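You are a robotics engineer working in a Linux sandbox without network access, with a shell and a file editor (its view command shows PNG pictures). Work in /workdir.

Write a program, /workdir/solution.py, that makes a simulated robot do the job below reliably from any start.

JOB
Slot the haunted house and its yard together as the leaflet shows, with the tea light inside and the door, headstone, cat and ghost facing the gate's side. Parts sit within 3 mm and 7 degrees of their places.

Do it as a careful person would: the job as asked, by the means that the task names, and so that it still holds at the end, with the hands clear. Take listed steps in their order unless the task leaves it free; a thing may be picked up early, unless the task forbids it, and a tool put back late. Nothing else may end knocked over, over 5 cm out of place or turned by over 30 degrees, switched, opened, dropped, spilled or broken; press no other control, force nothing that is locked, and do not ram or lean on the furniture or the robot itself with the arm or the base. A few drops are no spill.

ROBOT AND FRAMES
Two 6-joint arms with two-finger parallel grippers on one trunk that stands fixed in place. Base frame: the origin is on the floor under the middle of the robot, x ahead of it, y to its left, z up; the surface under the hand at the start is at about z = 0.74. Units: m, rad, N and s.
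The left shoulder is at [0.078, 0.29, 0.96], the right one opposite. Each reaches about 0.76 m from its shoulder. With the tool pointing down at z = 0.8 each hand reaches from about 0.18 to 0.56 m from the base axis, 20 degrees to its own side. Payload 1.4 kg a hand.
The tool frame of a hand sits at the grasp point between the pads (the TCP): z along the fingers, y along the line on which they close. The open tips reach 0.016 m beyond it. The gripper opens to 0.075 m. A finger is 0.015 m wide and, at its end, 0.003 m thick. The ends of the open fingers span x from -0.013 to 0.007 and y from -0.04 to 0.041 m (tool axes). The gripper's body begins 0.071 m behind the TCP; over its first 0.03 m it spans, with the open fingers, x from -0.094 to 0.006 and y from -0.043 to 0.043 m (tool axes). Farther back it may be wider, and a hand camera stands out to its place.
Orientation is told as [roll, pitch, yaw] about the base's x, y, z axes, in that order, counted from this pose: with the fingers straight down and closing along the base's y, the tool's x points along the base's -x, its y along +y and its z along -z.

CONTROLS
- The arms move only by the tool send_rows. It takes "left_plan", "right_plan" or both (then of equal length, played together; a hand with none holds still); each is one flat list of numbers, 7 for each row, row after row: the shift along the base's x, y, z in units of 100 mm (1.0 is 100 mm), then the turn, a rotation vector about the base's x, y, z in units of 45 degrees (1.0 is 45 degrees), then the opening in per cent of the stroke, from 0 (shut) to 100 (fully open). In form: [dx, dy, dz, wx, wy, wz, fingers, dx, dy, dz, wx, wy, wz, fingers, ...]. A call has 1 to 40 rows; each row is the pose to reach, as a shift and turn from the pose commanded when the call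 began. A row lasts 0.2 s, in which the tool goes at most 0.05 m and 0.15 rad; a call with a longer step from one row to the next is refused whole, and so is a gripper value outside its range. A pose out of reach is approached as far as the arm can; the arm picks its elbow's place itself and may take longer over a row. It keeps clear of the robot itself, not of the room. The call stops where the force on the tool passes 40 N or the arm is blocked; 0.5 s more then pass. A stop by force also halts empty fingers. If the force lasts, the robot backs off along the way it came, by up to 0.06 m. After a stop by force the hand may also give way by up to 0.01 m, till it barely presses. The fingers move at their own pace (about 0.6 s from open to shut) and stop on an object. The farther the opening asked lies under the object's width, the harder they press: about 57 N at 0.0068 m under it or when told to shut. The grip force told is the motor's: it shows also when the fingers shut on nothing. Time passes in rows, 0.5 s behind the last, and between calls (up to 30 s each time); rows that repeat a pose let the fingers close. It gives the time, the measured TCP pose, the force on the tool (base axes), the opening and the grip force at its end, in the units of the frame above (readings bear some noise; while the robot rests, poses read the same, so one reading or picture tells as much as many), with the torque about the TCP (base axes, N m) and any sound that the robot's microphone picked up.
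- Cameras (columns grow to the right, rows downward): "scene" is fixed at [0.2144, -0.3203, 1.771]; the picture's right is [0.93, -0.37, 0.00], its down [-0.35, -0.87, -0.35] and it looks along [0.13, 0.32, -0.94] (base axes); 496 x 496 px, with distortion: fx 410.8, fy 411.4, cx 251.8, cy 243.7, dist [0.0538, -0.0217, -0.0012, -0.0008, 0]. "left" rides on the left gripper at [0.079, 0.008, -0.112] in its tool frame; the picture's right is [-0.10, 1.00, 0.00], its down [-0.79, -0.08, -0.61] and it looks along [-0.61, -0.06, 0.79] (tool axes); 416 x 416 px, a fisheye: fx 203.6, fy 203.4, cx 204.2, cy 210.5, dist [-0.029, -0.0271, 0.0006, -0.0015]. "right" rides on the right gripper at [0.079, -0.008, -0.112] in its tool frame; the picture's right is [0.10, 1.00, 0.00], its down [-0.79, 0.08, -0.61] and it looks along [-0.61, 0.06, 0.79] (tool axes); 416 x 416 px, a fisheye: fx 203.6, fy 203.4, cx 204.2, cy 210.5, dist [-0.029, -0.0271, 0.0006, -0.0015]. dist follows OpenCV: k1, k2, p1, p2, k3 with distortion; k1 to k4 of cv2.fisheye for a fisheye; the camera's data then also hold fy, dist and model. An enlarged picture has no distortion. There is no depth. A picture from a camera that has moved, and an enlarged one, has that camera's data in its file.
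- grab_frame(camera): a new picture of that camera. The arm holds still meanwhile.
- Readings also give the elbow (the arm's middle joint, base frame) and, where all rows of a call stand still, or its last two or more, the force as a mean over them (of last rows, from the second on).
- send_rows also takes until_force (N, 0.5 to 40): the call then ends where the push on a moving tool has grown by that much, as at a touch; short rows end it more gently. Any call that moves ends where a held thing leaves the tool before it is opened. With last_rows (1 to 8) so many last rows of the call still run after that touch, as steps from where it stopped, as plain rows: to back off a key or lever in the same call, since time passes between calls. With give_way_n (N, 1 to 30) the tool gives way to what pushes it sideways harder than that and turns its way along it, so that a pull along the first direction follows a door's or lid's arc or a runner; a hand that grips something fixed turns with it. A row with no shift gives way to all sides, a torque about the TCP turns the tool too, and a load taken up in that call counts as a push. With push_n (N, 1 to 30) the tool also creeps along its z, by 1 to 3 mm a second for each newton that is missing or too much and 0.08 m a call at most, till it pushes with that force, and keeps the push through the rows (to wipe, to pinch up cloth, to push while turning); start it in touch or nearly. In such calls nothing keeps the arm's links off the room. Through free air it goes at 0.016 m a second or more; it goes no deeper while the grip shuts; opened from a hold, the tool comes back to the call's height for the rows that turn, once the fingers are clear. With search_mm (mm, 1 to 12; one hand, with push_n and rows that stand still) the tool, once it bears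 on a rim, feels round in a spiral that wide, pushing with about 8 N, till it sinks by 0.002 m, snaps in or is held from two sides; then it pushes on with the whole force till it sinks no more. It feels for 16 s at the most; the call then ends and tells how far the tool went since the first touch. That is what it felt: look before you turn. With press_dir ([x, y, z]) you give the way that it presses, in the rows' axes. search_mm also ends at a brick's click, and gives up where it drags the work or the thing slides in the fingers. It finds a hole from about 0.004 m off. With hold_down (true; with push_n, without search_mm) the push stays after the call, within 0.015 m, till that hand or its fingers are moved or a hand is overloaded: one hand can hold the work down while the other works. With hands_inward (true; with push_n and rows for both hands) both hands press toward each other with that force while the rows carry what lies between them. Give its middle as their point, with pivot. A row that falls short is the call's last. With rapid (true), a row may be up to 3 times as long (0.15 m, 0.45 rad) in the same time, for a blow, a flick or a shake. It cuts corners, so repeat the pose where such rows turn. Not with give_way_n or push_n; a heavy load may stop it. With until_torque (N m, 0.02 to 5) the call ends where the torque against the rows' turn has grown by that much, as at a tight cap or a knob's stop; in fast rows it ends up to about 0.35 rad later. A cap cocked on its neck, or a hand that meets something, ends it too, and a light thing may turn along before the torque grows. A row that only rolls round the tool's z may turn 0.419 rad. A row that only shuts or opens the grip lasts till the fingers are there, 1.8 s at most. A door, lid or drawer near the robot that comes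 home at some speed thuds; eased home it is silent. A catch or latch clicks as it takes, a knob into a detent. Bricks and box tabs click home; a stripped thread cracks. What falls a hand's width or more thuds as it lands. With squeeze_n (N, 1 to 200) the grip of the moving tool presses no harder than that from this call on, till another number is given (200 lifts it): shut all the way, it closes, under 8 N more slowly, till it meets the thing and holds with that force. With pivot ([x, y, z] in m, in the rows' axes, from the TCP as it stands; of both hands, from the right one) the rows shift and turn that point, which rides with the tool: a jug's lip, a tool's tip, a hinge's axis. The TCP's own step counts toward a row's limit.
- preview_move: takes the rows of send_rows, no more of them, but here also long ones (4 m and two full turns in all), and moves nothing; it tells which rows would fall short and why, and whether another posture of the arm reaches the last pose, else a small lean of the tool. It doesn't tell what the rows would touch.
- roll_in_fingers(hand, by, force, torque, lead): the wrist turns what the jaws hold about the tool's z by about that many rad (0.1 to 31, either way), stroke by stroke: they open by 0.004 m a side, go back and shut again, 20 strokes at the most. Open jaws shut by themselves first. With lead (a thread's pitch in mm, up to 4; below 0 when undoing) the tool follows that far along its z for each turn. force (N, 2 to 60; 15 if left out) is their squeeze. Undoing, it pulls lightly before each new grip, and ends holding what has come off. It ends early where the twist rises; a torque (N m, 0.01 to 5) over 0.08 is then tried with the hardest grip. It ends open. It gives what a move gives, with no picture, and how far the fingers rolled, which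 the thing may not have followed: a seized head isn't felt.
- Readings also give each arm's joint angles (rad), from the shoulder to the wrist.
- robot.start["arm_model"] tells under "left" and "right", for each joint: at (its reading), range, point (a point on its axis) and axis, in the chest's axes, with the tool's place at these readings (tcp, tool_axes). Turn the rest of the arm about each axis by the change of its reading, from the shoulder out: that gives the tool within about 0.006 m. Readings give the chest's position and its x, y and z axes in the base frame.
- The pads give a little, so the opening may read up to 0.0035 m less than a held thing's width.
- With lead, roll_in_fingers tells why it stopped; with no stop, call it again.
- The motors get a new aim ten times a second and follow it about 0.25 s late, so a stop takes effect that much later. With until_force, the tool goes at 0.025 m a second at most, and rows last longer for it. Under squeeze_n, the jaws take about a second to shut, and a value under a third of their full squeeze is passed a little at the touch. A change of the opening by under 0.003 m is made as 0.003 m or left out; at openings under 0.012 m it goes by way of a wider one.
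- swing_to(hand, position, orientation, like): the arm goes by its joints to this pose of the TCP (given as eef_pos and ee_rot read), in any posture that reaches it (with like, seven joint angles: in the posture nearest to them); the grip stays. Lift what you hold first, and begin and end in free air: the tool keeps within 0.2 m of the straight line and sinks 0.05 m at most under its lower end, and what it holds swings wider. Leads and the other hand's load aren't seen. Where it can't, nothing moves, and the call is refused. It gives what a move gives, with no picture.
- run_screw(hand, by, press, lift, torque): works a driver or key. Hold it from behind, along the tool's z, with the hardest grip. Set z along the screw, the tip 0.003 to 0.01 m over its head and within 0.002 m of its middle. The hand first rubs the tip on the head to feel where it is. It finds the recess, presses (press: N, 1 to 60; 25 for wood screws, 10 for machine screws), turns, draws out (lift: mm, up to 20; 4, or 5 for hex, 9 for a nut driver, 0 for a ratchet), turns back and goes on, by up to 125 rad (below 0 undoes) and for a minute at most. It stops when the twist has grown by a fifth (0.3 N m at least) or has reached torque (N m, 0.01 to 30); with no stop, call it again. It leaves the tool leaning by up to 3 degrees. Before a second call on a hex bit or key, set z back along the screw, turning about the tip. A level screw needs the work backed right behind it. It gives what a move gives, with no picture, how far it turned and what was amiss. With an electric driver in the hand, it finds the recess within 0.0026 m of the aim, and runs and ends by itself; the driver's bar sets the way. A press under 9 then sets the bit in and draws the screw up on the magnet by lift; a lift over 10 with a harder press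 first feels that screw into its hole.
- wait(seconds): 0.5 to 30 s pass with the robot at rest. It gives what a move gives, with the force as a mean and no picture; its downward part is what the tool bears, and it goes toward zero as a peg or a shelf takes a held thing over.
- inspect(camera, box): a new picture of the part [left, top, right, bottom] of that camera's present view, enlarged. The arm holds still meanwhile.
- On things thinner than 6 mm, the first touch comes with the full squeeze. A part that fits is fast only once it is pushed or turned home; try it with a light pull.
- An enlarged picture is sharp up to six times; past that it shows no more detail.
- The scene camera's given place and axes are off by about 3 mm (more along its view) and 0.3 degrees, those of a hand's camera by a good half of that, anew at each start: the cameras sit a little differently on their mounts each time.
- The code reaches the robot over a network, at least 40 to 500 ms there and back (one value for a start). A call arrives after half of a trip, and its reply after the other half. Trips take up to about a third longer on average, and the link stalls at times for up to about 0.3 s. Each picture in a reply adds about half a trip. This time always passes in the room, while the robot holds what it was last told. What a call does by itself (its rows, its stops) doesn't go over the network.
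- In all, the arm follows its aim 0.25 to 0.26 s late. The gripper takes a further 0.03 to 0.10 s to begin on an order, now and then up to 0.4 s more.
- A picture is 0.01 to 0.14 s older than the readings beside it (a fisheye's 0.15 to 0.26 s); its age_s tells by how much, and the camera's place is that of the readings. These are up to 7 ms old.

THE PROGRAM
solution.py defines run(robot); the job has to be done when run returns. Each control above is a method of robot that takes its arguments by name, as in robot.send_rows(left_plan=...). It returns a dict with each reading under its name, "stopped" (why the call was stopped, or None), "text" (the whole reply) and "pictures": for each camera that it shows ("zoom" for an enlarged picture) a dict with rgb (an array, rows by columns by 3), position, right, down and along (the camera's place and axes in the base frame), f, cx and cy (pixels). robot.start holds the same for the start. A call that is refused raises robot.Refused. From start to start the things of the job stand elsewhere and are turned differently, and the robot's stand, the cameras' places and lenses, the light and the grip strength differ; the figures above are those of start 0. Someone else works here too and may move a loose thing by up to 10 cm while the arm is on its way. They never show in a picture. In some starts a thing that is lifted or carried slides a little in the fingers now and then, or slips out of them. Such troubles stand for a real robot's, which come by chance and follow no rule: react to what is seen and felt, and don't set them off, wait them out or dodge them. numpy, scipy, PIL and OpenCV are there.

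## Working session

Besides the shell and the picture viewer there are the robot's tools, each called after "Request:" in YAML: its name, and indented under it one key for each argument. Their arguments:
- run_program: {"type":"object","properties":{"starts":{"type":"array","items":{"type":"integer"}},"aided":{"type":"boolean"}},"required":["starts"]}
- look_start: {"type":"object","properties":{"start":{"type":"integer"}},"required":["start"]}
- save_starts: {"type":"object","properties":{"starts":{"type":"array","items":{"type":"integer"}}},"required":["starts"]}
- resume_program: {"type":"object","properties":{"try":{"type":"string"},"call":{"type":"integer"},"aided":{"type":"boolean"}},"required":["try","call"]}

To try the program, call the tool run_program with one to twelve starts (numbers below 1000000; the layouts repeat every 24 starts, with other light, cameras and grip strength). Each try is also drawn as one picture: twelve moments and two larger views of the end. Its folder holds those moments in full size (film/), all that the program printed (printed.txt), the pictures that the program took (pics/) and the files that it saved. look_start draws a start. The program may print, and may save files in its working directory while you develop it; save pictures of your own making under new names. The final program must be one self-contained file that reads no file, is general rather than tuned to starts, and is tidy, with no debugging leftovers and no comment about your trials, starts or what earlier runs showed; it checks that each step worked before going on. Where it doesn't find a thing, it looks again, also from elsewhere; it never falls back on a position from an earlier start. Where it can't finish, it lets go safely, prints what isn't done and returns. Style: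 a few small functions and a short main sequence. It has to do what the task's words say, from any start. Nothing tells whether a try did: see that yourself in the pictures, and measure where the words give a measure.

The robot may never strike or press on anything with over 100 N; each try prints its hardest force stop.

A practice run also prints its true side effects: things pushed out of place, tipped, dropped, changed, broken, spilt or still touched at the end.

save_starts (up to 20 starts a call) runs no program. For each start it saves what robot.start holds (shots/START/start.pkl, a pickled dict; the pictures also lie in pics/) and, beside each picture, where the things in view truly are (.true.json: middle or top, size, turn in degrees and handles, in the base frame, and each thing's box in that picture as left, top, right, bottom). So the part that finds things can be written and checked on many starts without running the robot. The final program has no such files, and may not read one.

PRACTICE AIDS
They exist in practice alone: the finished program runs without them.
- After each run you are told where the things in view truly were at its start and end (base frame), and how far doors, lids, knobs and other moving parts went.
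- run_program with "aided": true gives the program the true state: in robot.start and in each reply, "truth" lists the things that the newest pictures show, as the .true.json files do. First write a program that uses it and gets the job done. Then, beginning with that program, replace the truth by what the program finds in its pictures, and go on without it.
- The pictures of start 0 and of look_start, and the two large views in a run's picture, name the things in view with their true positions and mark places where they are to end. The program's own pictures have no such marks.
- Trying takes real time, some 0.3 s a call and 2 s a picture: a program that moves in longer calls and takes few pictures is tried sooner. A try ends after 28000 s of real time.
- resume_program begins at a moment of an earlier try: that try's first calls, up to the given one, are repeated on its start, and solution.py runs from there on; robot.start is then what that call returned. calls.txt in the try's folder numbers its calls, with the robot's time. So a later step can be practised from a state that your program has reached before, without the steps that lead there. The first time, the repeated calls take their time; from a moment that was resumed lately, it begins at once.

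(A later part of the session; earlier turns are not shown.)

```bash
cd /workdir/dev; cat src/c_vision.py src/f_find.py
```

```text
# ---------------------------------------------------------------- seeing

class View:
    """An enlarged picture (it has no distortion), its camera's pose, and the bodies that are right before it."""

    def __init__(self, picture, camera, screens=()):
        self.rgb = cv2.GaussianBlur(picture["rgb"].astype(np.float32), (0, 0), 0.7)
        self.focal, self.centre = picture["f"], np.array([picture["cx"], picture["cy"]])
        self.size = len(self.rgb)
        self.camera, self.screens = camera, screens
        self.maps = {}

    def project(self, points):
        local = (points - self.camera[:3, 3]) @ self.camera[:3, :3]
        return self.focal * local[..., :2] / np.maximum(local[..., 2:], 0.005) + self.centre

    def rays(self, pixels):
        return unit(np.c_[(pixels - self.centre) / self.focal, np.ones(len(pixels))] @ self.camera[:3, :3].T)

    def holds(self, points, border=3):
        pixels = self.project(points)
        return ((pixels > border) & (pixels < self.size - 1 - border)).all(-1)

    def colours(self, pixels):
        pixels = np.atleast_3d(pixels).astype(np.float32)
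        return cv2.remap(self.rgb, pixels, None, cv2.INTER_LINEAR, borderMode=cv2.BORDER_REPLICATE)

    def silhouette(self, bodies, scale=1.0):
        """A mask of the pixels that these bodies, each a (solid, pose) pair, cover."""
        mask = np.zeros((round(self.size * scale),) * 2, np.float32)
        for solid, T in bodies:
            for piece in solid.pieces:
                pixels = np.clip((self.project(apply(T, piece * MM)) + 0.5) * scale - 0.5, -3000, 3000)
                cv2.fillConvexPoly(mask, cv2.convexHull(np.int32(pixels * 8)), 1, shift=3)
        return mask

    def edge_map(self, reach):
        """For eight directions, how strong an edge lies within reach of each pixel, beyond the clutter there."""
        if not self.maps:
            soft = cv2.GaussianBlur(np.sqrt(self.rgb), (0, 0), 0.8)
            across, down = (cv2.Sobel(soft, -1, *order) for order in ((1, 0), (0, 1)))
            tensor = (across * across - down * down).sum(2) + 2j * (across * down).sum(2)
            strength = np.sqrt(abs(tensor))
            ridge = np.clip((strength / (cv2.dilate(strength, np.ones((3, 3))) + 1e-3) - 0.6) * 4, 0, 1)
            strength = ridge * strength ** 2 / (strength ** 2 + 2.0 ** 2)
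            self.maps[0] = [np.float32(strength * np.clip(2 * np.cos(np.angle(tensor) - k * np.pi / 4) - 0.8, 0, 1))
                            for k in range(8)]
        if reach not in self.maps:
            disc = cv2.getStructuringElement(cv2.MORPH_ELLIPSE, (2 * (reach // 2) + 1,) * 2)
            near = [cv2.GaussianBlur(cv2.dilate(m, disc), (0, 0), reach / 2) for m in self.maps[0]]
            self.maps[reach] = np.pad([m - 0.7 * cv2.blur(m, (41, 41)) for m in near], ((0, 0), (1, 1), (1, 1)))
        return self.maps[reach]


class Edges:
    """Points on the edges that a view should show of some bodies, each a (solid, pose) pair."""

    def __init__(self, view, bodies, others=(), border=3):
        self.view, eye = view, view.camera[:3, 3]
        found = [np.zeros((0, 9))]
        for solid, T in bodies:
            shown = solid.showing(apply(inv(T), eye)) & view.holds(apply(T, solid.points), border)
            found.append(np.c_[apply(T, solid.points[shown]), solid.tangents[shown] @ T[:3, :3].T,
                               solid.dark_side[shown] @ T[:3, :3].T])
        found = np.vstack(found)
        foreshortened = abs((unit(found[:, :3] - eye) * found[:, 3:6]).sum(1)) > 0.97
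        found = found[~foreshortened]
        for solid, T, margin in [*[(*body, -0.15 * MM) for body in bodies], *others]:
            found = found[~solid.hides(apply(inv(T), eye), apply(inv(T), found[:, :3]), margin)]
        self.points, self.tangents, self.dark_side = found[:, :3], found[:, 3:6], found[:, 6:]

    def image(self, motion):
        """The points' pixels and the edges' normals there, once the bodies have made this motion."""
        pixels = self.view.project(apply(motion, self.points))
        along = unit(self.view.project(apply(motion, self.points + self.tangents * 0.1 * MM)) - pixels)
        return pixels, along[:, ::-1] * [1, -1]

    def flow(self, motion, pivot):
        """How the pixels move with small shifts and turns about the pivot."""
        points = apply(motion, self.points)
        nudged = [points + axis * 1e-5 for axis in np.eye(3)]
        nudged += [points + np.cross(axis * 1e-5, points - pivot) for axis in np.eye(3)]
        return ((self.view.project(np.array(nudged)) - self.view.project(points)) / 1e-5).transpose(1, 2, 0)

    def scores(self, motions, reach):
        """How well the picture's edges agree with each of many motions."""
        some = slice(None, None, 1 + len(self.points) // (900 // max(reach, 3)))
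        normals = self.image(motions[0])[1][some]
        direction = np.round(np.arctan2(normals[:, 1], normals[:, 0]) * 8 / np.pi).astype(int) % 8
        points = np.float32(self.points[some]) @ np.float32(motions[:, :3, :3]).transpose(0, 2, 1)
        pixels = np.clip(self.view.project(points + motions[:, None, :3, 3]) + 1.5, 0, self.view.size + 1).astype(int)
        return self.view.edge_map(reach)[direction, pixels[..., 1], pixels[..., 0]].sum(1) * some.step

    def measure(self, motion, reach):
        """How far along its normal the picture's edge lies from each point, and whether there is one."""
        pixels, normals = self.image(motion)
        offsets = np.arange(-reach - 2, reach + 2.1, 0.5)
        line = pixels[:, None] + offsets[:, None] * normals[:, None]
        along = (normals[:, ::-1] * [1, -1])[:, None]
        before, on, after = (self.view.colours(line + k * along) for k in (-1.5, 0, 1.5))
        profile, askew = (before + on + after) / 3, np.linalg.norm(after - before, axis=2)[:, 2:-3] / 2
        change, offsets = profile[:, 3:] - profile[:, :-3], (offsets[3:] + offsets[:-3]) / 2
        darker = ((self.view.project(apply(motion, self.points + self.dark_side * 0.1 * MM)) - pixels) * normals).sum(1)
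        strength = np.linalg.norm(change, axis=2) * (change.sum(2) * darker[:, None] <= 0)
        left, middle, right = strength[:, :-2], strength[:, 1:-1], strength[:, 2:]
        peaks = (middle > left) & (middle >= right) & (askew < 0.5 * middle)
        best = (peaks * np.sqrt(middle) * np.exp(-0.5 * (offsets[1:-1] / reach) ** 2)).argmax(1)
        a, b, c, peak = (values[np.arange(len(best)), best] for values in (left, middle, right, peaks))
        offset = offsets[1:-1][best] + np.clip(0.25 * (a - c) / np.minimum(a - 2 * b + c, -1e-6), -0.5, 0.5)
        return offset, normals, peak * np.clip(b / 6 - 0.5, 0, 1) * self.view.holds(apply(motion, self.points))


def motions_of(steps, pivot):
    """The rigid motions that shift the pivot and turn about it by these steps."""
    motions = np.tile(np.eye(4), (len(steps), 1, 1))
    motions[:, :3, :3] = Rotation.from_rotvec(steps[:, 3:]).as_matrix()
    motions[:, :3, 3] = pivot + steps[:, :3] - motions[:, :3, :3] @ pivot
    return motions


def search(sights, pivot, doubt):
    """The step within the doubt (a covariance) that best lays the edges on the pictures, coarse to fine."""
    random = np.random.default_rng(0)
    root = np.linalg.cholesky(doubt)
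    flow = np.vstack([edges.flow(np.eye(4), pivot).reshape(-1, 6) for edges in sights]) @ root
    power, modes = np.linalg.eigh(flow.T @ flow * 2 / len(flow))
    pixels = np.sqrt(np.maximum(power, 1e-9))
    kept, width = np.zeros((1, 6)), np.minimum(1.2, pixels)
    for reach in [r for r in (12, 6, 3) if np.prod(1 + pixels / r) > 15 * r / 12 and r < pixels[-1]] + [2, 2]:
        count = int(np.clip(25 * np.prod(1 + 2 * width * pixels / reach), 300, 12000))
        tried = np.vstack([kept, kept[random.integers(len(kept), size=count)] + random.normal(size=(count, 6)) * width])
        motions = motions_of(tried @ modes.T @ root.T, pivot)
        score = sum(edges.scores(motions, reach) for edges in sights) / len(flow) * 400 - (tried ** 2).sum(1) / 2
        kept = tried[np.argsort(-score)[:max(6, count // 150)]]
        width = np.minimum(0.5 * reach / pixels, np.minimum(0.4, pixels))
    return root @ modes @ kept[0]


def fit(sights, pivot, doubt, coarse=True):
    """The step that the bodies seem to have made, what the pictures tell of it, and the share of edges found."""
    sights = [edges for edges in sights if len(edges.points) > 5]
    if not sights:
        return np.zeros(6), np.zeros((6, 6)), 0.0
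    step = search(sights, pivot, doubt) if coarse else np.zeros(6)
    for reach in (3, 2, 1.5, 1.5):
        motion = motions_of(step[None], pivot)[0]
        rows, offsets, weights = [], [], []
        for edges in sights:
            offset, normals, weight = edges.measure(motion, reach)
            rows.append(np.einsum("np,npk->nk", normals, edges.flow(motion, pivot + step[:3])))
            offsets.append(offset)
            weights.append(weight)
        rows, offsets, weights = np.vstack(rows), np.concatenate(offsets), np.concatenate(weights)
        change = np.zeros(6)
        for _ in range(4):
            trust = weights / (1 + ((offsets - rows @ change) / (0.5 * reach)) ** 2) ** 2
            told = (rows.T * trust) @ rows / (1 + trust.sum() / 60)
            pull = (rows.T * trust) @ offsets / (1 + trust.sum() / 60)
            change = np.linalg.solve(told + inv(doubt), pull - inv(doubt) @ step)
        step = step + change
    return step, told, float((weights * (abs(offsets - rows @ change) < 1.3)).mean())


# ---------------------------------------------------------------- finding loose parts

GROUND = np.dstack(np.meshgrid(np.arange(-0.176, 0.36, 0.002), np.arange(-0.6, 0.6, 0.002), [0.0], indexing="ij"))
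LOOKOUTS = [(-80, -240, 0), (-90, 0, 0), (130, -260, 0), (40, -400, 0), (200, -40, 0), (-40, 220, 0), (180, 200, 0)]
GROUND_TONES = np.array([(0.2, 0.23, 0.28), (0.355, 0.155, 0.07), (0, 0, 0)])  # of table, board and plate


def storey(points):
    """0 over the table, 1 over the board and 2 over the plate."""
    x, y = points[..., 0] / MM, points[..., 1] / MM
    return ((abs(x - 35) < 165) & (abs(y) < 330)).astype(int) + ((abs(x) < 90) & (abs(y) < 130))


def ground_height(points):
    return np.array([TABLE, 0, TOP * MM])[storey(points)]


def tones(rgb):
    """Redness, blueness and brightness, as logarithms."""
    red, green, blue = np.moveaxis(np.log(rgb + 8), -1, 0)
    return np.stack([red - green, blue - green, (red + green + blue) / 3], -1)


def colour_cast(view):
    """What the camera and the light add to every tone, judged by the ground."""
    points = GROUND[12:-20:5, ::5].reshape(-1, 3)
    points = points[view.holds(points)]
    for solid, T, margin in view.screens:
        points = points[~solid.hides(apply(inv(T), view.camera[:3, 3]), apply(inv(T), points), margin)]
    return np.median(tones(view.colours(view.project(points)[None])[0]) - GROUND_TONES[storey(points)], 0)


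def hidden(work, view, part):
    """The pixels that are taken by other parts or by the robot."""
    return view.silhouette([body[:2] for body in view.screens] + work.bodies(part) if view.screens else work.screens(part))


def resemblance(view, cast, part):
    """How much each pixel looks like the part, and unlike the ground."""
    shades = tones(view.rgb) - cast

    def like(tone, leeway):
        return 1 / (1 + (((shades - np.float32(tone)) ** 2) @ np.float32(leeway) ** -2 / 2.5) ** 2)

    ground = np.max([like(tone, (0.04, 0.06, 0.35)) for tone in GROUND_TONES], 0)
    return np.float32(like(part.tone, (0.13, 0.2, 0.55)) * (1 - ground))


def blobs(view, like, part):
    """Places where something of the part's colour and size may lie, the likeliest first."""
    ground = GROUND + Z * np.sort(part.solid.reach)[0]
    like = cv2.remap(like, np.float32(view.project(ground)), None, cv2.INTER_LINEAR)
    nearness = np.clip((0.33 - ground[..., 0]) / 0.12, 0.15, 1)  # the leaflet stands behind, and has every colour
    size = max(np.sort(part.solid.reach)[:2].mean() / 0.002 * 0.7, 4)
    match = (cv2.GaussianBlur(like, (0, 0), size) - cv2.GaussianBlur(like, (0, 0), 2.5 * size)) * nearness
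    for _ in range(5):
        best = np.unravel_index(match.argmax(), match.shape)
        if match[best] > 0.04:
            yield ground[best]
        cv2.circle(match, (int(best[1]), int(best[0])), int(part.solid.radius / 0.003) + 5, 0, -1)


def slid(T, middle, eye, ray, lift):
    """The pose shifted so that a point of it lies on this ray from the eye, higher by lift."""
    return pose(eye + ray * (middle[2] + lift - eye[2]) / ray[2] - middle) @ T


def guesses(view, like, part, place):
    """Each way of resting and each heading, shifted to where its outline covers most of the part's colour."""
    eye = view.camera[:3, 3]
    scale = min(1, 16 * np.linalg.norm(place - eye) / view.focal / part.solid.radius)
    gain = np.pad(cv2.resize(like - 0.3, (round(view.size * scale),) * 2, interpolation=cv2.INTER_AREA), 14, "edge")
    for tilt in part.tilts:
        for heading in np.arange(0, 360 if tilt else 360 / part.alike, 30 if part.alike == 12 else 15):
            T = pose(place * [1, 1, 0], Z * heading * DEG) @ part.solid.resting(Y * tilt * DEG)
            _, score, _, shift = cv2.minMaxLoc(cv2.matchTemplate(gain, view.silhouette([(part.solid, T)], scale), cv2.TM_CCORR))
            middle = apply(T, part.solid.middle)
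            ray = view.rays(view.project(middle[None]) + (np.array(shift) - 14) / scale)[0]
            for height in (TABLE, 0, TOP * MM):
                U = slid(T, middle, eye, ray, height)
                below = ground_height(apply(U, part.solid.middle) + np.array(box((-4, 4), (-4, 4), (0,))) * MM)
                if height in below:
                    yield score, U


def resting_doubt(part, T, size=1.0):
    """How far a part that seems to rest so may be off: little in height and tilt where it stands on level ground."""
    corners = part.outline(T)
    feet = corners[corners[:, 2] < corners[:, 2].min() + 2 * MM]
    level = np.ptp(storey(feet[:, None] + np.array(box((-5, 5), (-5, 5), (0,))) * MM)) == 0
    if level and part.solid is TOWER and abs(T[2, 2]) < 0.05:
        return spread((4 * size, 4 * size, 0.6), (0.6, 0.6, 8 * size))
    if T[2, 2] < 0.9 or not (level or part.solid is not ROOF):
        return spread((4, 4, 4), (7, 7, 10)) * size ** 2
    return spread((4 * size, 4 * size, 0.6 if level else 4 * size), (0.4, 0.4, 8 * size if part.alike < 12 else 0.3))


def identify(work, view, cast, part, place):
    """The part's best pose near a place in this picture, as (score, pose)."""
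    like, covered = resemblance(view, cast, part), hidden(work, view, part)
    options = sorted(guesses(view, np.where(covered > 0, np.minimum(like, 0.3), like), part, place), key=lambda o: -o[0])
    nudges = motions_of(np.array(list(itertools.product(*[(-2 * MM, 0, 2 * MM)] * 2, *[(0,)] * 4))), place)

    def edge_score(T):
        edges = Edges(view, [(part.solid, T)])
        return edges.scores(nudges, 6).max() / (len(edges.points) + 10) if len(edges.points) > 5 else -1

    options = sorted([T for score, T in options[:40] if score > 0.6 * options[0][0]], key=edge_score, reverse=True)
    options = options[:4] + [T for T in options[4:] if T[2, 2] > 0.9][:1] + [part.pose] * (part.pose is not None)
    best = (0, None)
    for T in options:
        T, found = work.see(view, part, T, resting_doubt(part, T))
        mask = view.silhouette([(part.solid, T)])
        shown = (like * mask * (1 - covered)).sum() / (mask.sum() + 1)
        best = max(best, (found * min(1, shown / 0.25) * (1 if T[2, 2] > 0.9 else 0.93), T), key=lambda b: b[0])
    return best


def spot(work, part, overview, look):
    """Seeks the part in an overview and in closer pictures, which look(points) takes. Returns whether it was found."""
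    cast, best = colour_cast(overview), (0, None)
    covered = cv2.dilate(hidden(work, overview, part), np.ones((3, 3)))
    expected = [] if part.pose is None else [part.middle(part.pose)]
    for place in [*expected, *blobs(overview, resemblance(overview, cast, part) * (1 - covered), part)]:
        view = look(place + np.array(box(*[(-1, 1)] * 2, (0,))) * (part.solid.radius + 0.02))
        result = identify(work, view, cast, part, place)
        trace("spot", view, part=part.name, T=result[1], score=result[0], at=place / MM)
        best = max(best, result, key=lambda b: b[0])
        if best[0] > 0.66:
            break
    if best[0] > 0.52:
        part.pose, part.slot = best[1], None
    return best[0] > 0.52


def spot_with(work, arm, part, place):
    """Seeks the part about a place with a hand's camera."""
    overview = work.locate(arm, place[None], 125)
    trace("wide", overview)
    part.examined = spot(work, part, overview, lambda points: arm.picture(points, 36))
    return part.examined


def examine(work, part):
    """Looks from near at a part that was seen from afar, and from another side if need be."""
    for arm in work.sides(part, part.pose):
        if part.slot is not None:
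            seen, found = work.see_racked(work.locate(arm, part.outline(part.slot)), part)
            trace("rack", None, part=part.name, found=found, d=gap(seen, part.slot))
            if found > 0.5:
                part.pose, part.examined = seen, True
        if part.examined or spot_with(work, arm, part, part.middle(part.pose)):
            return
    part.pose = None
    raise Trouble(f"the {part.name} is not where it seemed to be")


def spot_from_afar(work, parts):
    """Seeks parts with the scene camera, the largest first."""
    work.stand_aside()
    overview = work.scene(np.array(box((-0.17, 0.3), (-0.5, 0.36), (0,))))
    trace("overview", overview)
    for part in sorted(parts, key=lambda part: -part.solid.radius):
        spot(work, part, overview, work.scene)


def search_with_hands(work, parts):
    """Seeks the parts that are still missing with the hands' cameras, from above one place after another."""
    for place in np.array(LOOKOUTS) * MM:
        for part in [part for part in parts if part.pose is None]:
            for arm, q, _ in itertools.islice(work.viewpoints(part, pose(place), np.array([0.4, 0, -0.9]), (0.3, 0.35)), 1):
                work.travel(arm, q)
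                spot_with(work, arm, part, place)
```

```bash
cd /workdir/dev; cat src/g_plan.py src/i_main.py
```

```text
# ---------------------------------------------------------------- planning

Move = collections.namedtuple("Move", "cost arm grasp start goal")
NO_MOVE = Move(np.inf, None, None, None, None)
EASY = 6.5  # a move that costs less needs no detour


def backed(tool, distance):
    return tool @ pose(-Z * distance)


def approach_length(solid, grasp):
    """How far the open hand has to draw back to be clear of the part."""
    for distance in np.arange(0.03, 0.1, 0.01):
        if clearance(fingers(backed(grasp.tool, distance), 0), [(solid, np.eye(4))], 0.02) > 0.011:
            break
    return distance


def entry_pose(part, T, tool, opening):
    """The nearest pose to the tool's at which the open fingers pass a flat part on both sides; None if they can't."""
    points = apply(inv(tool) @ T, part.solid.points)
    between = points[(points[:, 2] < 0.018) & (points[:, 0] < 0.015), 1]
    least, most = between.max(initial=-1) + 0.007 - opening / 2, between.min(initial=1) - 0.007 + opening / 2
    return tool @ pose(Y * np.clip(0, least, most)) if least < most + 0.002 else None


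def release_opening(grasp):
    return min(grasp.width + 0.009, STROKE)


def leeway(bodies, obstacles, enough):
    """An arm's clearance, given that its fingertips may come close to the ground."""
    ground = [(solid, raised(T, -4.5 * MM) if solid in (JIG, ROOM) else T) for solid, T in obstacles]
    return clearance(bodies[2:], obstacles, clearance(bodies[:2], ground, enough))


class Stop:
    """Poses, any one of which will do, at which a part is taken up or set down; it is lifted by rise (mm) there."""

    def __init__(self, part, poses, obstacles, rise, taking):
        self.part, self.poses, self.obstacles, self.rise, self.taking = part, poses, obstacles, rise, taking
        self.racked, self.known = False, {}

    def options(self, grasp):
        """The poses for a grasp and their costs. A pinch can lean a part that stands in a rack toward the robot."""
        yield from ((0, T) for T in self.poses)
        for T in self.poses if self.racked and grasp.width < 6 * MM else ():
            T = about(T[:3, 3] + Z * 4 * MM, Y * (-6 * DEG - np.arcsin(T[0, 2]))) @ T
            for more in (0, 6, 12, 18):
                yield 0.6 + more / 8, about((T @ grasp.tool)[:3, 3], Y * -more * DEG) @ T

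    def rate(self, arm, grasp, T):
        """What it costs to hold the part so, to come or go, and to lift it; infinite if that is impossible."""
        tool, opening = T @ grasp.tool, grasp.opening if self.taking else release_opening(grasp)
        room, least_slack = clearance(gripper(grasp.tool, opening)[2:], [(self.part.solid, np.eye(4))], 0.012), 1
        entry = entry_pose(self.part, self.poses[0], tool, opening) if self.racked else tool
        if entry is None:
            return np.inf
        for on_the_way in (entry, raised(tool, self.rise * MM), backed(entry, 0.05)):
            q = arm.solve(on_the_way, 0.03)
            room = 0 if q is None else leeway(arm.bodies(q, opening), self.obstacles, room)
            if room < 1.5 * MM:
                return np.inf
            least_slack = min(least_slack, slack(q))
        return (0.012 / room - 1) * 0.8 + max(0, 0.25 - least_slack) * 8

    def best(self, arm, grasp):
        """The least cost of a grasp here, and the pose that has it."""
        key = arm.name, id(grasp)
            best, options = (np.inf, None), []
            for cost, T in self.options(grasp):
                q = arm.joints_for(backed(T @ grasp.tool, 0.02)) if T[2] @ grasp.tool[:, 2] < -0.25 else None
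                if q is not None and slack(q) > -0.1:
                    options.append((cost + 0.1 * abs(q[5]), T))
            for cost, T in sorted(options, key=lambda option: option[0]):
                if cost < best[0]:
                    best = min(best, (cost + self.rate(arm, grasp, T), T), key=lambda rated: rated[0])
            self.known[key] = best


def source(part, obstacles, T=None):
    """Where a part is taken up, now or from a station T."""
    T = part.pose if T is None else T
    stop = Stop(part, part.turns(T), obstacles, part.rise + 8 if part.at_home(T) else 22, True)
    stop.racked = bool(part.rack) and T[2, 2] > 0.95 and T[2, 3] < 2 * MM
    return stop


def target(work, part):
    return Stop(part, part.turns(part.place), work.obstacles(part, True), part.rise + 9, False)


def best_move(work, first, second, limit=np.inf):
    """The best way to carry a part from one stop to the other that costs less than limit."""
    best, part = NO_MOVE, first.part
    for grasp, arm in itertools.product(part.grasps, work.arms):
        cost = grasp.cost + 0.2 * arm.parked()
        cost += 2 * sum(move.arm is arm and abs(move.grasp.tool - grasp.tool).max() < 0.25 for move in part.failed)
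        for stop in sorted((first, second), key=lambda stop: -len(stop.known)):
            cost += stop.best(arm, grasp)[0] if cost < limit else 0
        if cost < limit:
            best, limit = Move(cost, arm, grasp, first.best(arm, grasp)[1], second.best(arm, grasp)[1]), cost
    return best


def stations(work, part, tilt=0):
    """Poses at which a part may be put down for a while, the freest first: in a slot if it is flat, else on the board."""
    if part.rack:
        base = np.ptp(part.solid.corners[part.solid.corners[:, 2] < TAB * MM / 2, 1])
        spots = [pose([other.rack[0] * MM, other.rack[1] * MM, 0]) for other in work.parts if other.rack]
        spots += [other.place @ pose(Y * np.sign(other.place[1, 3]) * (other.foot[1] * MM - base - 0.008) / 2)
                  for other in work.parts[-2:] if base < other.foot[1] * MM - 0.008]
        turns = [pose(turn=Z * np.pi * k) for k in range(2 // part.alike)]
    else:
        spots = [pose([x * MM, y * MM, 0]) for x in range(-80, 141, 55) for y in (-185, -235, -285, 200)]
        turns = [pose(turn=Z * heading * DEG) @ part.solid.resting(Y * tilt * DEG)
                 for heading in np.arange(0, 360 if tilt else 360 / part.alike, 30)]
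    around = [*work.obstacles(part), *work.obstacles(part, True)]
    around = [body for body in around if body[0] not in (JIG, ROOM)]
    found = [(clearance([(part.solid, spot @ turn)], around, 0.09), spot @ turn) for spot in spots for turn in turns]
    return [T for room, T in sorted(found, key=lambda option: -option[0])
            if room > 0.022 and (part.rack or clearance([(part.solid, raised(T, 3 * MM))], [(JIG, np.eye(4))], 0.01) > 2 * MM)]


def blocks(work, part, T):
    """Whether the part, put down at T, would be in the way of one that is fitted before it."""
    def possible(other):
        start = source(other, work.obstacles(other, True))
        return best_move(work, start, target(work, other), EASY).arm is not None

    earlier = [other for other in work.parts[:work.parts.index(part)] if not other.done and other.pose is not None]
    now, part.pose = part.pose, T
    hindered = [other for other in earlier if not possible(other)]
    part.pose = now
    return any(map(possible, hindered))


def detour(work, part, limit):
    """The first of two moves, by way of a station, that together cost less than limit."""
    here, there = source(part, work.obstacles(part)), target(work, part)
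    least = best_move(work, here, here).cost / 2
    best = NO_MOVE
    for tilt in part.tilts[:2] if part.pose[2, 2] < 0.7 and not part.rack else (0,):
        for count, T in enumerate(stations(work, part, tilt) if least < limit and best.arm is None else []):
            if best.arm and (count > 12 or best.cost < 2 * least + 1.5):
                break
            first = best_move(work, here, Stop(part, part.turns(T), here.obstacles, 20, False), limit)
            if first.arm:
                second = best_move(work, source(part, there.obstacles, T), there, limit - first.cost)
                if second.arm and not blocks(work, part, T):
                    best = first._replace(cost=first.cost + second.cost)
                    limit = best.cost
    return best


def route(work, part):
    """A move to the part's place where that will be easy at its turn, else to a station if that is better."""
    direct = best_move(work, source(part, work.obstacles(part, True)), target(work, part))
    if direct.cost < EASY:
        return direct
    return min(direct, detour(work, part, direct.cost), key=lambda move: move.cost)


def plan(work, part):
    """The next move for a part. One that lies so that there is no route is first laid elsewhere."""
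    move, now = route(work, part), part.pose
    here = source(part, work.obstacles(part))
    if move.arm or part.rack or not best_move(work, here, here).arm:
        return move
    tilt = min(part.tilts, key=lambda tilt: abs(np.cos(tilt * DEG) - now[2, 2]))
    firsts = (best_move(work, here, Stop(part, part.turns(T), here.obstacles, 20, False))
              for T in np.random.default_rng(0).permutation(stations(work, part, tilt)))
    for first in itertools.islice((first for first in firsts if first.arm), 12):
        part.pose = first.goal
        onward, part.pose = route(work, part), now
        if onward.arm and not blocks(work, part, first.goal):
            return first
    return NO_MOVE


def in_the_way(work, part):
    """The fewest unfitted neighbours without which the part could be taken."""
    others = [other for other in work.parts if other is not part and not other.done and other.pose is not None]
    others = sorted(others, key=lambda other: np.linalg.norm(gap(other.pose, part.pose)[:2]))[:4]
    for some in [some for count in (0, 1, 2) for some in itertools.combinations(others, count)]:
        gone = [other.pose for other in some]
        here = source(part, [body for body in work.obstacles(part) if not any(body[1] is T for T in gone)])
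        if best_move(work, here, here, 22).arm:
            return some
    return ()


# ---------------------------------------------------------------- the job

def carry(work, part, move):
    """Makes a move. A part that won't go where it should is put back."""
    arm, back = move.arm, move.start if part.slot is None else part.slot
    trace("MOVE", None, part=part.name, arm=arm.name, cost=move.cost, z=move.grasp.tool[:3, 2], at=move.grasp.tool[:3, 3] / MM,
          w=move.grasp.width / MM, to=move.goal[:3, 3] / MM)
    try:
        take(work, part, move)
    except Trouble as trouble:
        if arm.part is None:
            part.failed += [move] * part.examined
            raise
        print(f"{part.name}: {trouble}")
    back = min(part.turns(back), key=lambda T: abs(T - move.start).max())
    for goal in (move.goal, move.goal, back, back):
        try:
            if not arm.has_hold() or put(work, arm, goal):
                break
        except Trouble as trouble:
            print(f"{part.name}: {trouble}")
            if arm.part is None:
                return
    if goal is back:
        part.failed.append(move)
    if arm.part:
        part.pose, part.examined = None, False
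        try:
            if arm.has_hold():
                set_down(work, arm, back)
        finally:
            let_go(arm, part, move.grasp.opening)
        raise Trouble("it is no longer held")


def advance(work, part, early):
    """Does the next thing that brings a part nearer to its place. Returns False if there is none to do now."""
    if part.pose is None:
        spot_from_afar(work, [part])
        search_with_hands(work, [part])
        return part.pose is not None
    move = plan(work, part)
    if early and move.arm and part.at_home(move.goal):
        part.ready = part.pose
        return False
    if not part.examined:
        examine(work, part)
    elif move.arm:
        carry(work, part, move)
    else:
        moves = [(other, detour(work, other, np.inf)) for other in in_the_way(work, part)]
        moves = [(other, move) for other, move in moves if move.arm]
        for other, move in moves[:1]:
            carry(work, other, move) if other.examined else examine(work, other)
        return bool(moves)
    return True


def bring(work, part, early=False):
    """Brings a part to its place or, if it is early, only to where it can be fetched at its turn."""
    for _ in range(12):
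        try:
            if part.done or (early and part.ready is part.pose) or not advance(work, part, early):
                return
        except Trouble as trouble:
            print(f"{part.name}: {trouble}")


def prepare(work):
    """Clears the view, finds the board and the loose parts, and gets to know the arms."""
    for arm in work.arms:
        work.swing_aside(arm)
    work.find_board()
    loose = [part for part in work.parts if part.pose is None]
    spot_from_afar(work, loose)
    for arm in work.arms:
        work.first_looks(arm)
    search_with_hands(work, loose)


def run(robot):
    work = Work(robot)
    try:
        prepare(work)
        for k, part in enumerate(work.parts):
            for later in work.parts[k + 1:]:
                bring(work, later, early=True)
            bring(work, part)
            if not part.done:
                break
        work.stand_aside()
    except (Trouble, robot.Refused) as trouble:
        print(f"Stopped: {trouble}")
    missing = [part.name for part in work.parts if not part.done]
    print("Not in place: " + ", ".join(missing) if missing else "All parts are in place.")
```

```bash
cd /workdir/dev; cat src/h_build.py; cat rec.py ts.py tu.py
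```

```text
# ---------------------------------------------------------------- taking and fitting

def glide(arm, tool, pace=0.006, fade=10, free=True):
    """Moves the tool straight to a pose, trembling slightly, and lets it settle there."""
    start = arm.expected(arm.aim)
    step = gap(tool, start)
    count = int(np.ceil(max(np.linalg.norm(step[:3]) / pace, np.linalg.norm(step[3:]) / (4 * pace), 1)))
    if not arm.play(arm.shaken([arm.nearest(T) for T in straight(start, tool, count)], fade=fade)):
        raise Trouble("the hand was stopped")
    if fade and free:
        arm.note_sag()


def look_again(work, arm, part):
    """Makes sure with the hand's camera that the part is still there, and notes its exact pose."""
    view = work.locate(arm, part.outline(part.pose))
    if part.slot is None:
        seen, found = work.see(view, part, part.pose, resting_doubt(part, part.pose, 0.5))
    else:
        seen, found = work.see_racked(view, part)
    trace("pre", view, part=part.name, T=seen, found=found, d=gap(seen, part.pose))
    if found < 0.42:
        part.examined = False
        raise Trouble(f"the {part.name} is not where it was")
    part.pose = seen


def close_in(work, arm, part, move):
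    """Brings the open hand round the part. Returns the pose that the part is to have between the fingers."""
    grasp, start = move.grasp, move.start
    distance = approach_length(part.solid, grasp)
    for _ in range(3):
        before = backed(start @ grasp.tool, distance)
        work.travel(arm, arm.nearest(before), grasp.opening)
        look_again(work, arm, part)
        start = source(part, work.obstacles(part)).best(arm, grasp)[1]
        if start is None:
            raise Trouble(f"the {part.name} can't be taken so")
        if (abs(gap(backed(start @ grasp.tool, distance), before)) < [0.014] * 3 + [0.17] * 3).all():
            break
    else:
        raise Trouble(f"the {part.name} doesn't keep its place")
    part.pose = min(part.turns(part.pose), key=lambda T: abs(T - start).max())
    try:
        if part.slot is None:
            glide(arm, backed(start @ grasp.tool, min(distance, 0.022)))
            look_again(work, arm, part)
            seen = min(part.turns(part.pose), key=lambda T: abs(T - start).max())
            turn = gap(seen, start)[3:] * Z * (part.alike < 12)
            part.pose, start = seen, about(part.middle(seen), turn) @ pose(part.middle(seen) - part.middle(start)) @ start
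        else:
            entry = entry_pose(part, part.pose, start @ grasp.tool, grasp.opening)
            glide(arm, backed(entry, distance), fade=4, free=False)
            glide(arm, entry, 0.005, fade=0)
        glide(arm, start @ grasp.tool, free=False)
    except Trouble:
        glide(arm, before, fade=0)
        raise
    return start


def take(work, part, move):
    """Grips the part and lifts it."""
    arm, grasp = move.arm, move.grasp
    start = close_in(work, arm, part, move)
    miss = gap(arm.tool, start @ grasp.tool)
    arm.grasp = grasp
    askew = part.slot is not None and start[0, 2] < -0.17  # a light grip lets the part swing into line as it comes free
    arm.play([arm.aim] * 10, 0.0, squeeze_n=8 if askew else part.squeeze if grasp.width > 6 * MM else 200)
    trace("grip", None, width=arm.width / MM + np.zeros(1), d=miss)
    if not (arm.has_hold() or askew and MM < arm.width < 0.012):
        part.examined = False
        let_go(arm, part, grasp.opening)
        raise Trouble(f"the fingers missed the {part.name}")
    off = inv(start @ grasp.tool) @ arm.tool
    arm.held = arm.gripped = inv(grasp.tool @ pose(off[:3, 3] * [1, 0, 1], rotvec(off[:3, :3]) * Y))
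    arm.part, part.slot = part, None
    clear = raised(arm.tool, source(part, []).rise * MM)
    for more in (0, 0.005, 0.01, 0.015):
        glide(arm, raised(clear, more), 0.003 if askew else 0.005, fade=6 * (more > 0), free=False)
        trace("lift", None, width=arm.width / MM + np.zeros(1), d=gap(arm.tool, clear))
        if arm.tool[2, 3] > clear[2, 3] - 0.01:
            break
    if askew:
        arm.play([arm.aim] * 3, squeeze_n=200)


def check_hold(work, arm, margin=0.25):
    """Finds the hand's pose and the held part's pose in it. It counts as having slid if that fits better by margin."""
    part = arm.part
    if not arm.has_hold():
        raise Trouble(f"the {part.name} has slipped")
    view = work.locate(arm, part.outline(arm.tool @ arm.held))
    guess = arm.tool @ arm.gripped
    pads = arm.tool if arm.grasp.flat else pose(part.middle(guess), arm.tool[:3, :3])
    tilts = np.array([0.4, 1.2, 0.4] if arm.grasp.flat else [2, 8, 2])
    seen, found = work.see(view, part, guess, spread((1.2, 0.5, 1), tilts, pads, part.middle(guess)))
    margin *= 1 if part.rack else 0.5  # flat parts are seen edge on
    if found < 0.95 - margin:
        slid, found_slid = work.see(view, part, guess, spread((5, 0.5, 5), tilts + Y * 9, pads, part.middle(guess)))
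        trace("slid?", None, found=found_slid, was=found, d=gap(inv(arm.tool) @ slid, arm.gripped))
        if found_slid > found + margin:
            seen, found = slid, found_slid
    trace("hold", view, part=part.name, T=seen, found=found, d=gap(inv(arm.tool) @ seen, arm.gripped), width=arm.width)
    if found > 0.35:
        arm.held = inv(arm.tool) @ seen


class Seating:
    """How a held part finds its place: tilted so that one corner leads, and pressed with small, set forces.

    The corner lands short of its own, and slides on along way and then aside; both are in the part's axes.
    """

    def __init__(self, arm, goal, way, side, size):
        part, self.arm, self.goal = arm.part, arm, goal
        home = part.at_home(goal)
        self.foot, self.depth, self.rise = (part.foot, part.depth, part.rise) if home else ((4, 0), 8.5, 8.5)
        self.firm = 0.4 if part.solid is SPIRE else 1  # the tower's top yields to little
        if self.foot is None:
            corner, tilt, lead = -way * max(part.notches), -way * 8, (2.5, 0)
        elif len(self.foot) == 1:
            corner, tilt, lead = way * self.foot[0] / 2, way * max(6, 170 / self.foot[0]), (3, 0)
        else:
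            depth, width = self.foot
            corner = (way * depth + side * width) / 2 + Z * 36 * (part.solid is ROOF)
            lead = (2, width and np.clip(width / 6, 4, 8)) if depth == 4 else (2.5, width and 2.5)
            tilt = way * np.clip(200 / depth, 5, 10) + side * (width and 6.5)
        self.corner, self.cornered = apply(goal, corner * MM), lead[1] > 0
        self.way, self.side, self.tilt = np.array([way, side, np.cross(Z, tilt) * size * DEG]) @ goal[:3, :3].T
        self.top = self.depth  # the corner's height as it first bears
        self.state = self.hover = dict(height=self.rise + 3.5, back=lead[0], short=lead[1], lean=1 if self.foot else 0)

    def tool(self, height, back=0, short=0, lean=0, twist=0):
        """The tool's pose with the corner so high and so far from its place (mm), and the part leant and twisted."""
        turn = about(self.corner, self.tilt * lean + Z * twist * DEG)
        return pose((Z * height - self.way * back - self.side * short) * MM) @ turn @ self.goal @ inv(self.arm.held)

    def cost(self, obstacles):
        """How tight it is for the arm and the part; infinite if there is no room."""
        arm, room, least_slack = self.arm, 0.008, 0.15
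        for height, lean in ((self.rise + 8.5, self.hover["lean"]), (self.depth - 3, 1)):
            tool = self.tool(**{**self.hover, "height": height, "lean": lean})
            q = arm.solve(tool)
            if q is None:
                return np.inf
            standing = [body for body in obstacles if body[0] is not JIG and self.goal[2, 3] < 0.01]
            room = leeway(arm.bodies(q, arm.width), obstacles, clearance([(arm.part.solid, tool @ arm.held)], standing, room))
            least_slack = min(least_slack, slack(q))
        return 0.008 / max(room, 0.0005) - 1 + 1.5 - 10 * least_slack

    def aim(self, down=0, on=0, aside=0, **place):
        """The joint angles to aim at for a pose and for forces (N) down, on and aside."""
        share = np.array([place["lean"], place["lean"], 1])
        point = self.goal[:3, 3] + (self.corner - self.goal[:3, 3]) * share + Z * place["height"] * MM
        return self.arm.pressing(self.tool(**place), point, (self.way * on + self.side * aside) * self.firm - Z * down)

    def off(self):
        """How far the leading corner is from its place, in mm."""
        return (apply(self.arm.tool @ self.arm.held @ inv(self.goal), self.corner) - self.corner) / MM

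    def run(self, *stages):
        """Goes through stages, each a number of rows and the values that change in them; returns the corner's height."""
        path = []
        for count, changes in stages:
            before, self.state = self.state, {**self.state, **changes}
            for share in (np.arange(count) + 1) / count:
                path.append(self.aim(**{name: before.get(name, 0) * (1 - share) + value * share
                                        for name, value in self.state.items()}))
        if not self.arm.play(self.arm.shaken(path)):
            raise Trouble("the hand was stopped")
        trace("stage", None, d=np.r_[self.off() @ np.c_[self.way, self.side, Z] * MM, gap(self.arm.tool @ self.arm.held, self.goal)[3:]],
              s=" ".join(f"{n[0]}{v:.1f}" for n, v in self.state.items() if v))
        return self.off()[2]

    def missed(self):
        """Whether the corner has slid past its place."""
        return self.off()[2] > self.top - 1.4 and max(self.off() @ self.way, self.off() @ self.side) > 6

    def enter(self):
        """Sets the corner in, slides it home and rights the part there."""
        height = self.run((2, dict(height=self.depth)), (3, dict(down=2.5)), (3, {}))
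        self.top, sway = np.clip(height, self.depth - 3.5, self.depth + 4), 1.2 * (len(self.foot) == 1)
        for on in (0.8, 1.5, 2.2):
            if height > self.top - 1.4 and not self.missed():
                height = self.run((4, dict(on=on, back=0, twist=1, aside=sway)), (4, dict(twist=-1, aside=-sway)),
                                  (2, dict(twist=0, aside=0)))
        if not self.missed():
            height = self.run((6, dict(height=height, back=0, short=0, on=1.5, aside=2 * self.cornered)),
                              (3, dict(twist=1.5, on=1.5 if self.cornered else 2.5)), (3, dict(twist=-1.5)), (2, dict(twist=0)))
        if not self.missed():
            height = self.run((2, dict(height=height, down=3.5)), (7, dict(lean=0, on=1.5)), (2, dict(twist=1.5)),
                              (3, dict(twist=-1.5)), (2, dict(twist=0, on=0, aside=0)))
        return height

    def hook(self):
        """Sweeps a notched part slowly to and fro till it sinks. It is tilted at first, so that one notch catches."""
        self.run((12, dict(height=self.depth + 4)), (5, dict(height=self.depth + 2, lean=1)))
        height = self.run((2, dict(height=self.depth)), (2, dict(down=1.5)))
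        on, sense, lean = 0, 1, 1
        for _ in range(22):
            on += 0.4 * sense
            height = self.run((5, dict(height=height, on=on, lean=lean)))
            if apply(self.arm.tool @ self.arm.held @ inv(self.goal), 2 * self.goal[:3, 3] - self.corner)[2] \
                    < self.corner[2] + (self.depth - 7) * MM:
                break
            if sense * self.off() @ self.way > 3.5 or sense * on > 2.2:
                sense, lean = -sense, 0.3
        return self.run((4, dict(height=height, on=0, lean=0, back=0)))

    def press_home(self, height):
        """Presses the part down with a wiggle that grows while it sticks."""
        size = 1.0
        for _ in range(10):
            if height < 0.5 or size > (1.2 if height < 2.5 else 2.2) or self.missed():
                break
            before = height
            height = self.run((3, dict(height=max(height - 2, 0), down=2 + 2 * size, on=size, twist=size, lean=0.1 * size)),
                              (3, dict(on=0, aside=size, twist=-size, lean=0)),
                              (3, dict(on=-size, aside=0, twist=size, lean=-0.1 * size)),
                              (3, dict(on=0, aside=-size, twist=-size, lean=0)), (2, dict(aside=0, twist=0)))
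            size += 0.5 * (height > before - 2)
        return height


def seatings(work, arm, goal):
    """The ways to seat the held part: one for each leading corner that there is room for, the easiest first."""
    part, obstacles = arm.part, work.obstacles()
    eye, closing = apply(inv(arm.held), arm.mount[:3, 3]), unit(arm.held[1, :3] * [1, 1, 0])
    if part.at_home(goal) and part.notches:
        return [Seating(arm, goal, Y * sense * np.sign(eye[1]), X, 1) for sense in (-1, -1, 1)]
    if part.foot and len(part.foot) == 1:
        corners = [(way, np.cross(Z, way)) for way in (closing, -closing)]
    else:
        corners = list(itertools.product((X, -X), (Y, -Y)))
    rated = []
    for corner in corners:
        options = [(Seating(arm, goal, *corner, size), 4 * (1 - size)) for size in (1, 0.7, 0.45)]
        rated.append(min([(cost + option.cost(obstacles), option) for option, cost in options], key=lambda pair: pair[0]))
    rated.sort(key=lambda pair: pair[0])
    return [option for cost, option in rated if cost <= rated[0][0] + 3]


def seat(work, arm, goal):
    """Fits the held part into its place, or into a rack or slot. Returns whether it went in."""
    for count, way in zip(range(4), itertools.cycle(seatings(work, arm, goal))):
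        if count == 0:
            work.travel(arm, arm.nearest(raised(way.tool(**way.hover), 5 * MM)))
            check_hold(work, arm)
        glide(arm, way.tool(**way.hover), 0.004)
        check_hold(work, arm, 0.1 if count % 2 else 0.25)
        trace("hover", None, d=gap(arm.tool, way.tool(**way.hover)), way=way.way, side=way.side, tilt=way.tilt / DEG)
        way.state = way.hover
        height = way.press_home(way.enter() if way.foot else way.hook())
        if not way.missed():
            way.run((4, dict(height=height, down=0.5, on=0, aside=0)))
            check_hold(work, arm)
            trace("end", None, d=gap(arm.tool @ arm.held, goal))
            if gap(arm.tool @ arm.held, goal)[2] / MM < max(2.5, way.top - way.depth + 4.5):
                return True
        way.run((3 + int(max(way.rise - height, 0)) // 4, dict(height=way.rise + 7, down=0, on=0, aside=0)))
    return False


def set_down(work, arm, goal):
    """Lowers the held part straight onto the ground."""
    work.travel(arm, arm.nearest(raised(goal @ inv(arm.held), 0.018)))
    check_hold(work, arm)
    glide(arm, raised(goal @ inv(arm.held), 3 * MM), 0.003, free=False)
    arm.play(arm.shaken([arm.pressing(goal @ inv(arm.held), arm.part.middle(goal), -Z)] * 6))
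    trace("end", None, d=gap(arm.tool @ arm.held, goal))
    return True


def let_go(arm, part, opening):
    """Opens the fingers and draws them back."""
    arm.play([arm.aim] * 3, opening)
    arm.part = None
    glide(arm, backed(arm.tool, approach_length(part.solid, arm.grasp)), 0.008, fade=4, free=False)


def check_place(work, arm, part):
    """Whether the part sits in its place, as the hand's camera sees it from here or else from other sides."""
    doubt = spread((5 if part.solid is ROOF else 0.4, 0.4, 2.5), (0.8, 1.5, 0.8), part.place, part.middle(part.place))
    elsewhere = work.sides(part, part.place)
    while arm:
        view = work.locate(arm, part.outline(part.place))
        seen, found = work.see(view, part, part.place, doubt)
        off = (part.middle(seen) - part.middle(part.place)) / MM
        trace("after", view, part=part.name, T=seen, found=found, d=gap(seen, part.place))
        part.done = found > 0.42 and abs(off[2]) < 2.5 and abs(off[:2]).max() < (1.8 if part.solid is ROOF else 3.5)
        part.pose, part.examined = part.place if part.done else seen, found > 0.6
        if part.done or (part.examined and off[2] > -2.5):
            return
        arm = next(elsewhere, None)


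def put(work, arm, goal):
    """Puts the held part in its place or on a station, and lets go. Returns whether it got there."""
    part = arm.part
    home = part.at_home(goal)
    if not (seat if part.rack or home else set_down)(work, arm, goal):
        return False
    part.pose, part.slot = (goal, None) if home else (arm.tool @ arm.held, goal if part.rack else None)
    let_go(arm, part, release_opening(arm.grasp) + 2 * MM * (arm.grasp.width < 0.06))
    if home:
        check_place(work, arm, part)
    return True

import pickle,sys,time,builtins
np.set_printoptions(precision=3,suppress=True,linewidth=170)
LOG=[];TR=open('trace.txt','w');CALLS=[0]
def mmdeg(s): return ' '.join(f'{x:5.1f}' for x in np.r_[s[:3]/MM,s[3:]/DEG])
def keepv(tag,v,**k):
    LOG.append(dict(tag=tag,jpg=cv2.imencode('.jpg',np.uint8(v.raw['rgb']),[1,97,cv2.IMWRITE_JPEG_SAMPLING_FACTOR,cv2.IMWRITE_JPEG_SAMPLING_FACTOR_444])[1],f=v.focal,cx=v.centre[0],cy=v.centre[1],camera=v.camera.copy(),**k))
    with open('log.pkl','ab') as f: pickle.dump(LOG[-1],f)
    LOG[-1]=None
_vi=View.__init__
def _init(self,picture,*a): _vi(self,picture,*a); self.raw=picture
View.__init__=_init
_wi=Work.__init__
def _winit(self,robot):
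    global W
    W=self
    class Counted:
        start=robot.start;Refused=robot.Refused
        def __getattr__(s,n):
            def call(**k):
                CALLS[0]+=1;return getattr(robot,n)(**k)
            return call
    _wi(self,Counted())
Work.__init__=_winit
import signal,os,traceback
def _late(*a):
    traceback.print_stack(limit=6);print('WATCHDOG');os._exit(3)
def watchdog(s): signal.signal(signal.SIGALRM,_late);signal.alarm(s)
watchdog(2400)
T0=time.time()
def print(*a,**k):
    builtins.print(*a,**k,flush=True);builtins.print('!!',*a,file=TR,flush=True)
def trace(tag,v,**k):
    o=f'{time.time()-T0:4.0f} c{CALLS[0]} {tag:5}'
    if 'd' in k: o+=' '+mmdeg(k['d'])
    if v is not None: o+=f' #{len(LOG)}'+(f' cam {v.found:.2f} {np.linalg.norm(v.step[:3])/MM:.1f}' if hasattr(v,'found') else '')
    for n,x in k.items():
        if n not in('d','T') and not(n=='part' and tag in('pre','hold','after')): o+=f' {n}='+(f'{x:.2g}' if isinstance(x,float) else ','.join(f'{y:g}' for y in np.round(x,1 if abs(x).max()<2 else 0)) if isinstance(x,np.ndarray) else str(x))
    builtins.print(o,file=TR,flush=True)
    if v is not None:
        a=min(W.arms,key=lambda a:np.linalg.norm((a.tool@a.mount-v.camera)[:3,3]))
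        keepv(tag,v,**{**k,**dict(tool=a.tool.copy(),width=a.width,stand=a.stand,poses={p.name:p.pose for p in W.parts if p is not a.part})})
    if tag=='MOVE':
        pickle.dump(dict(call=CALLS[0],camera=W.camera,parts=[{n:getattr(p,n) for n in('pose','slot','examined','done')} for p in W.parts],arms=[{n:x for n,x in a.__dict__.items() if n not in('robot','part','grasp')} for a in W.arms]),open(f'state{CALLS[0]}.pkl','wb'))
_run=run
def run(robot):
    try: _run(robot)
    except Exception: print(traceback.format_exc()[-900:])
    print(f'real {time.time()-T0:.0f}s cpu {time.process_time():.0f}s')
from dv import *
class R: pass
def restore(run,call=None):
    d=f'/workdir/runs/{run.replace("_","_start")}';fs=sorted(glob.glob(d+'/state*.pkl'),key=lambda f:int(f.split('state')[1][:-4]))
    s=pickle.load(open(fs[-1] if call is None else f'{d}/state{call}.pkl','rb'))
    r=R();r.start=pickle.load(open('/workdir/shots/0/start.pkl','rb'));w=Work(r);w.camera=s['camera']
    for p,x in zip(w.parts,s['parts']): p.__dict__.update(x)
    for a,x in zip(w.arms,s['arms']): a.__dict__.update(x)
    return w,{p.name:p for p in w.parts}
NB=['f1','f2','palm','cam','wrist','fore','held']
def tight(w,arm,q,op,obst,part=None):
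    names={id(p.solid):p.name for p in w.parts};names.update({id(JIG):'jig',id(ROOM):'room',id(PLATFORM):'plat',id(WALLS):'wall'})
    return min((float(round(clearance([b],[o],.03)*1000,1)),bn,names[id(o[0])]) for bn,b in zip(NB,arm.bodies(q,op)) for o in obst)
def why(w,st,arm,g,T):
    tool=T@g.tool;op=g.opening if st.taking else release_opening(g);out=[]
    if tool[2,2]>-.25: return 'up'
    for nm,t in (('at',tool),('back',backed(tool,.05)),('up',raised(tool,st.rise*MM))):
        q=arm.solve(t,.03)
        if q is None:
            q=arm.joints_for(t)
            return nm+(':far' if q is None else ':lim%d'%np.argmin(np.minimum(q-LIMITS[:,0],LIMITS[:,1]-q)*[1,1,.3,1,1,1]))
        out.append(tight(w,arm,q,op,st.obstacles))
    return str(min(out))
from ts import *
from tp import desc
w,P=restore('022_8');p=P['orange pumpkin']
for _ in range(4):
    t0=time.time();m=plan(w,p)
    if not m.arm: print('NONE');break
    print(desc(m),np.round(m.goal[:3,3]*1000),np.degrees(np.arccos(m.goal[2,2])).round(),time.time()-t0);p.pose=m.goal
    if p.at_home(m.goal): break
w,P=restore('022_1',408);p=P['yellow pumpkin'];m=plan(w,p);arm=m.arm;print(p.pose[:3,3],m.cost)
for h in(0,.022,.06):
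  for dx in (0,.03,.06):
    q=arm.solve(pose([dx,0,h])@m.start@m.grasp.tool);print(h,dx,None if q is None else (np.round(q,2),tight(w,arm,q,.024,w.obstacles(p))))
arm.aim=arm.solve(raised(m.start@m.grasp.tool,.022));arm.part=p;arm.grasp=m.grasp;arm.held=inv(m.grasp.tool);arm.width=.024
arm.play=lambda path,*a,**k:print('way',len(path)) or True;arm.note_sag=lambda:0
way=seatings(w,arm,m.goal)[0];g=arm.nearest(raised(way.tool(**way.hover),.005));print(g,w.room(arm,g,.024,w.obstacles(),.02),tight(w,arm,g,.024,w.obstacles()))
w.travel(arm,g)
```

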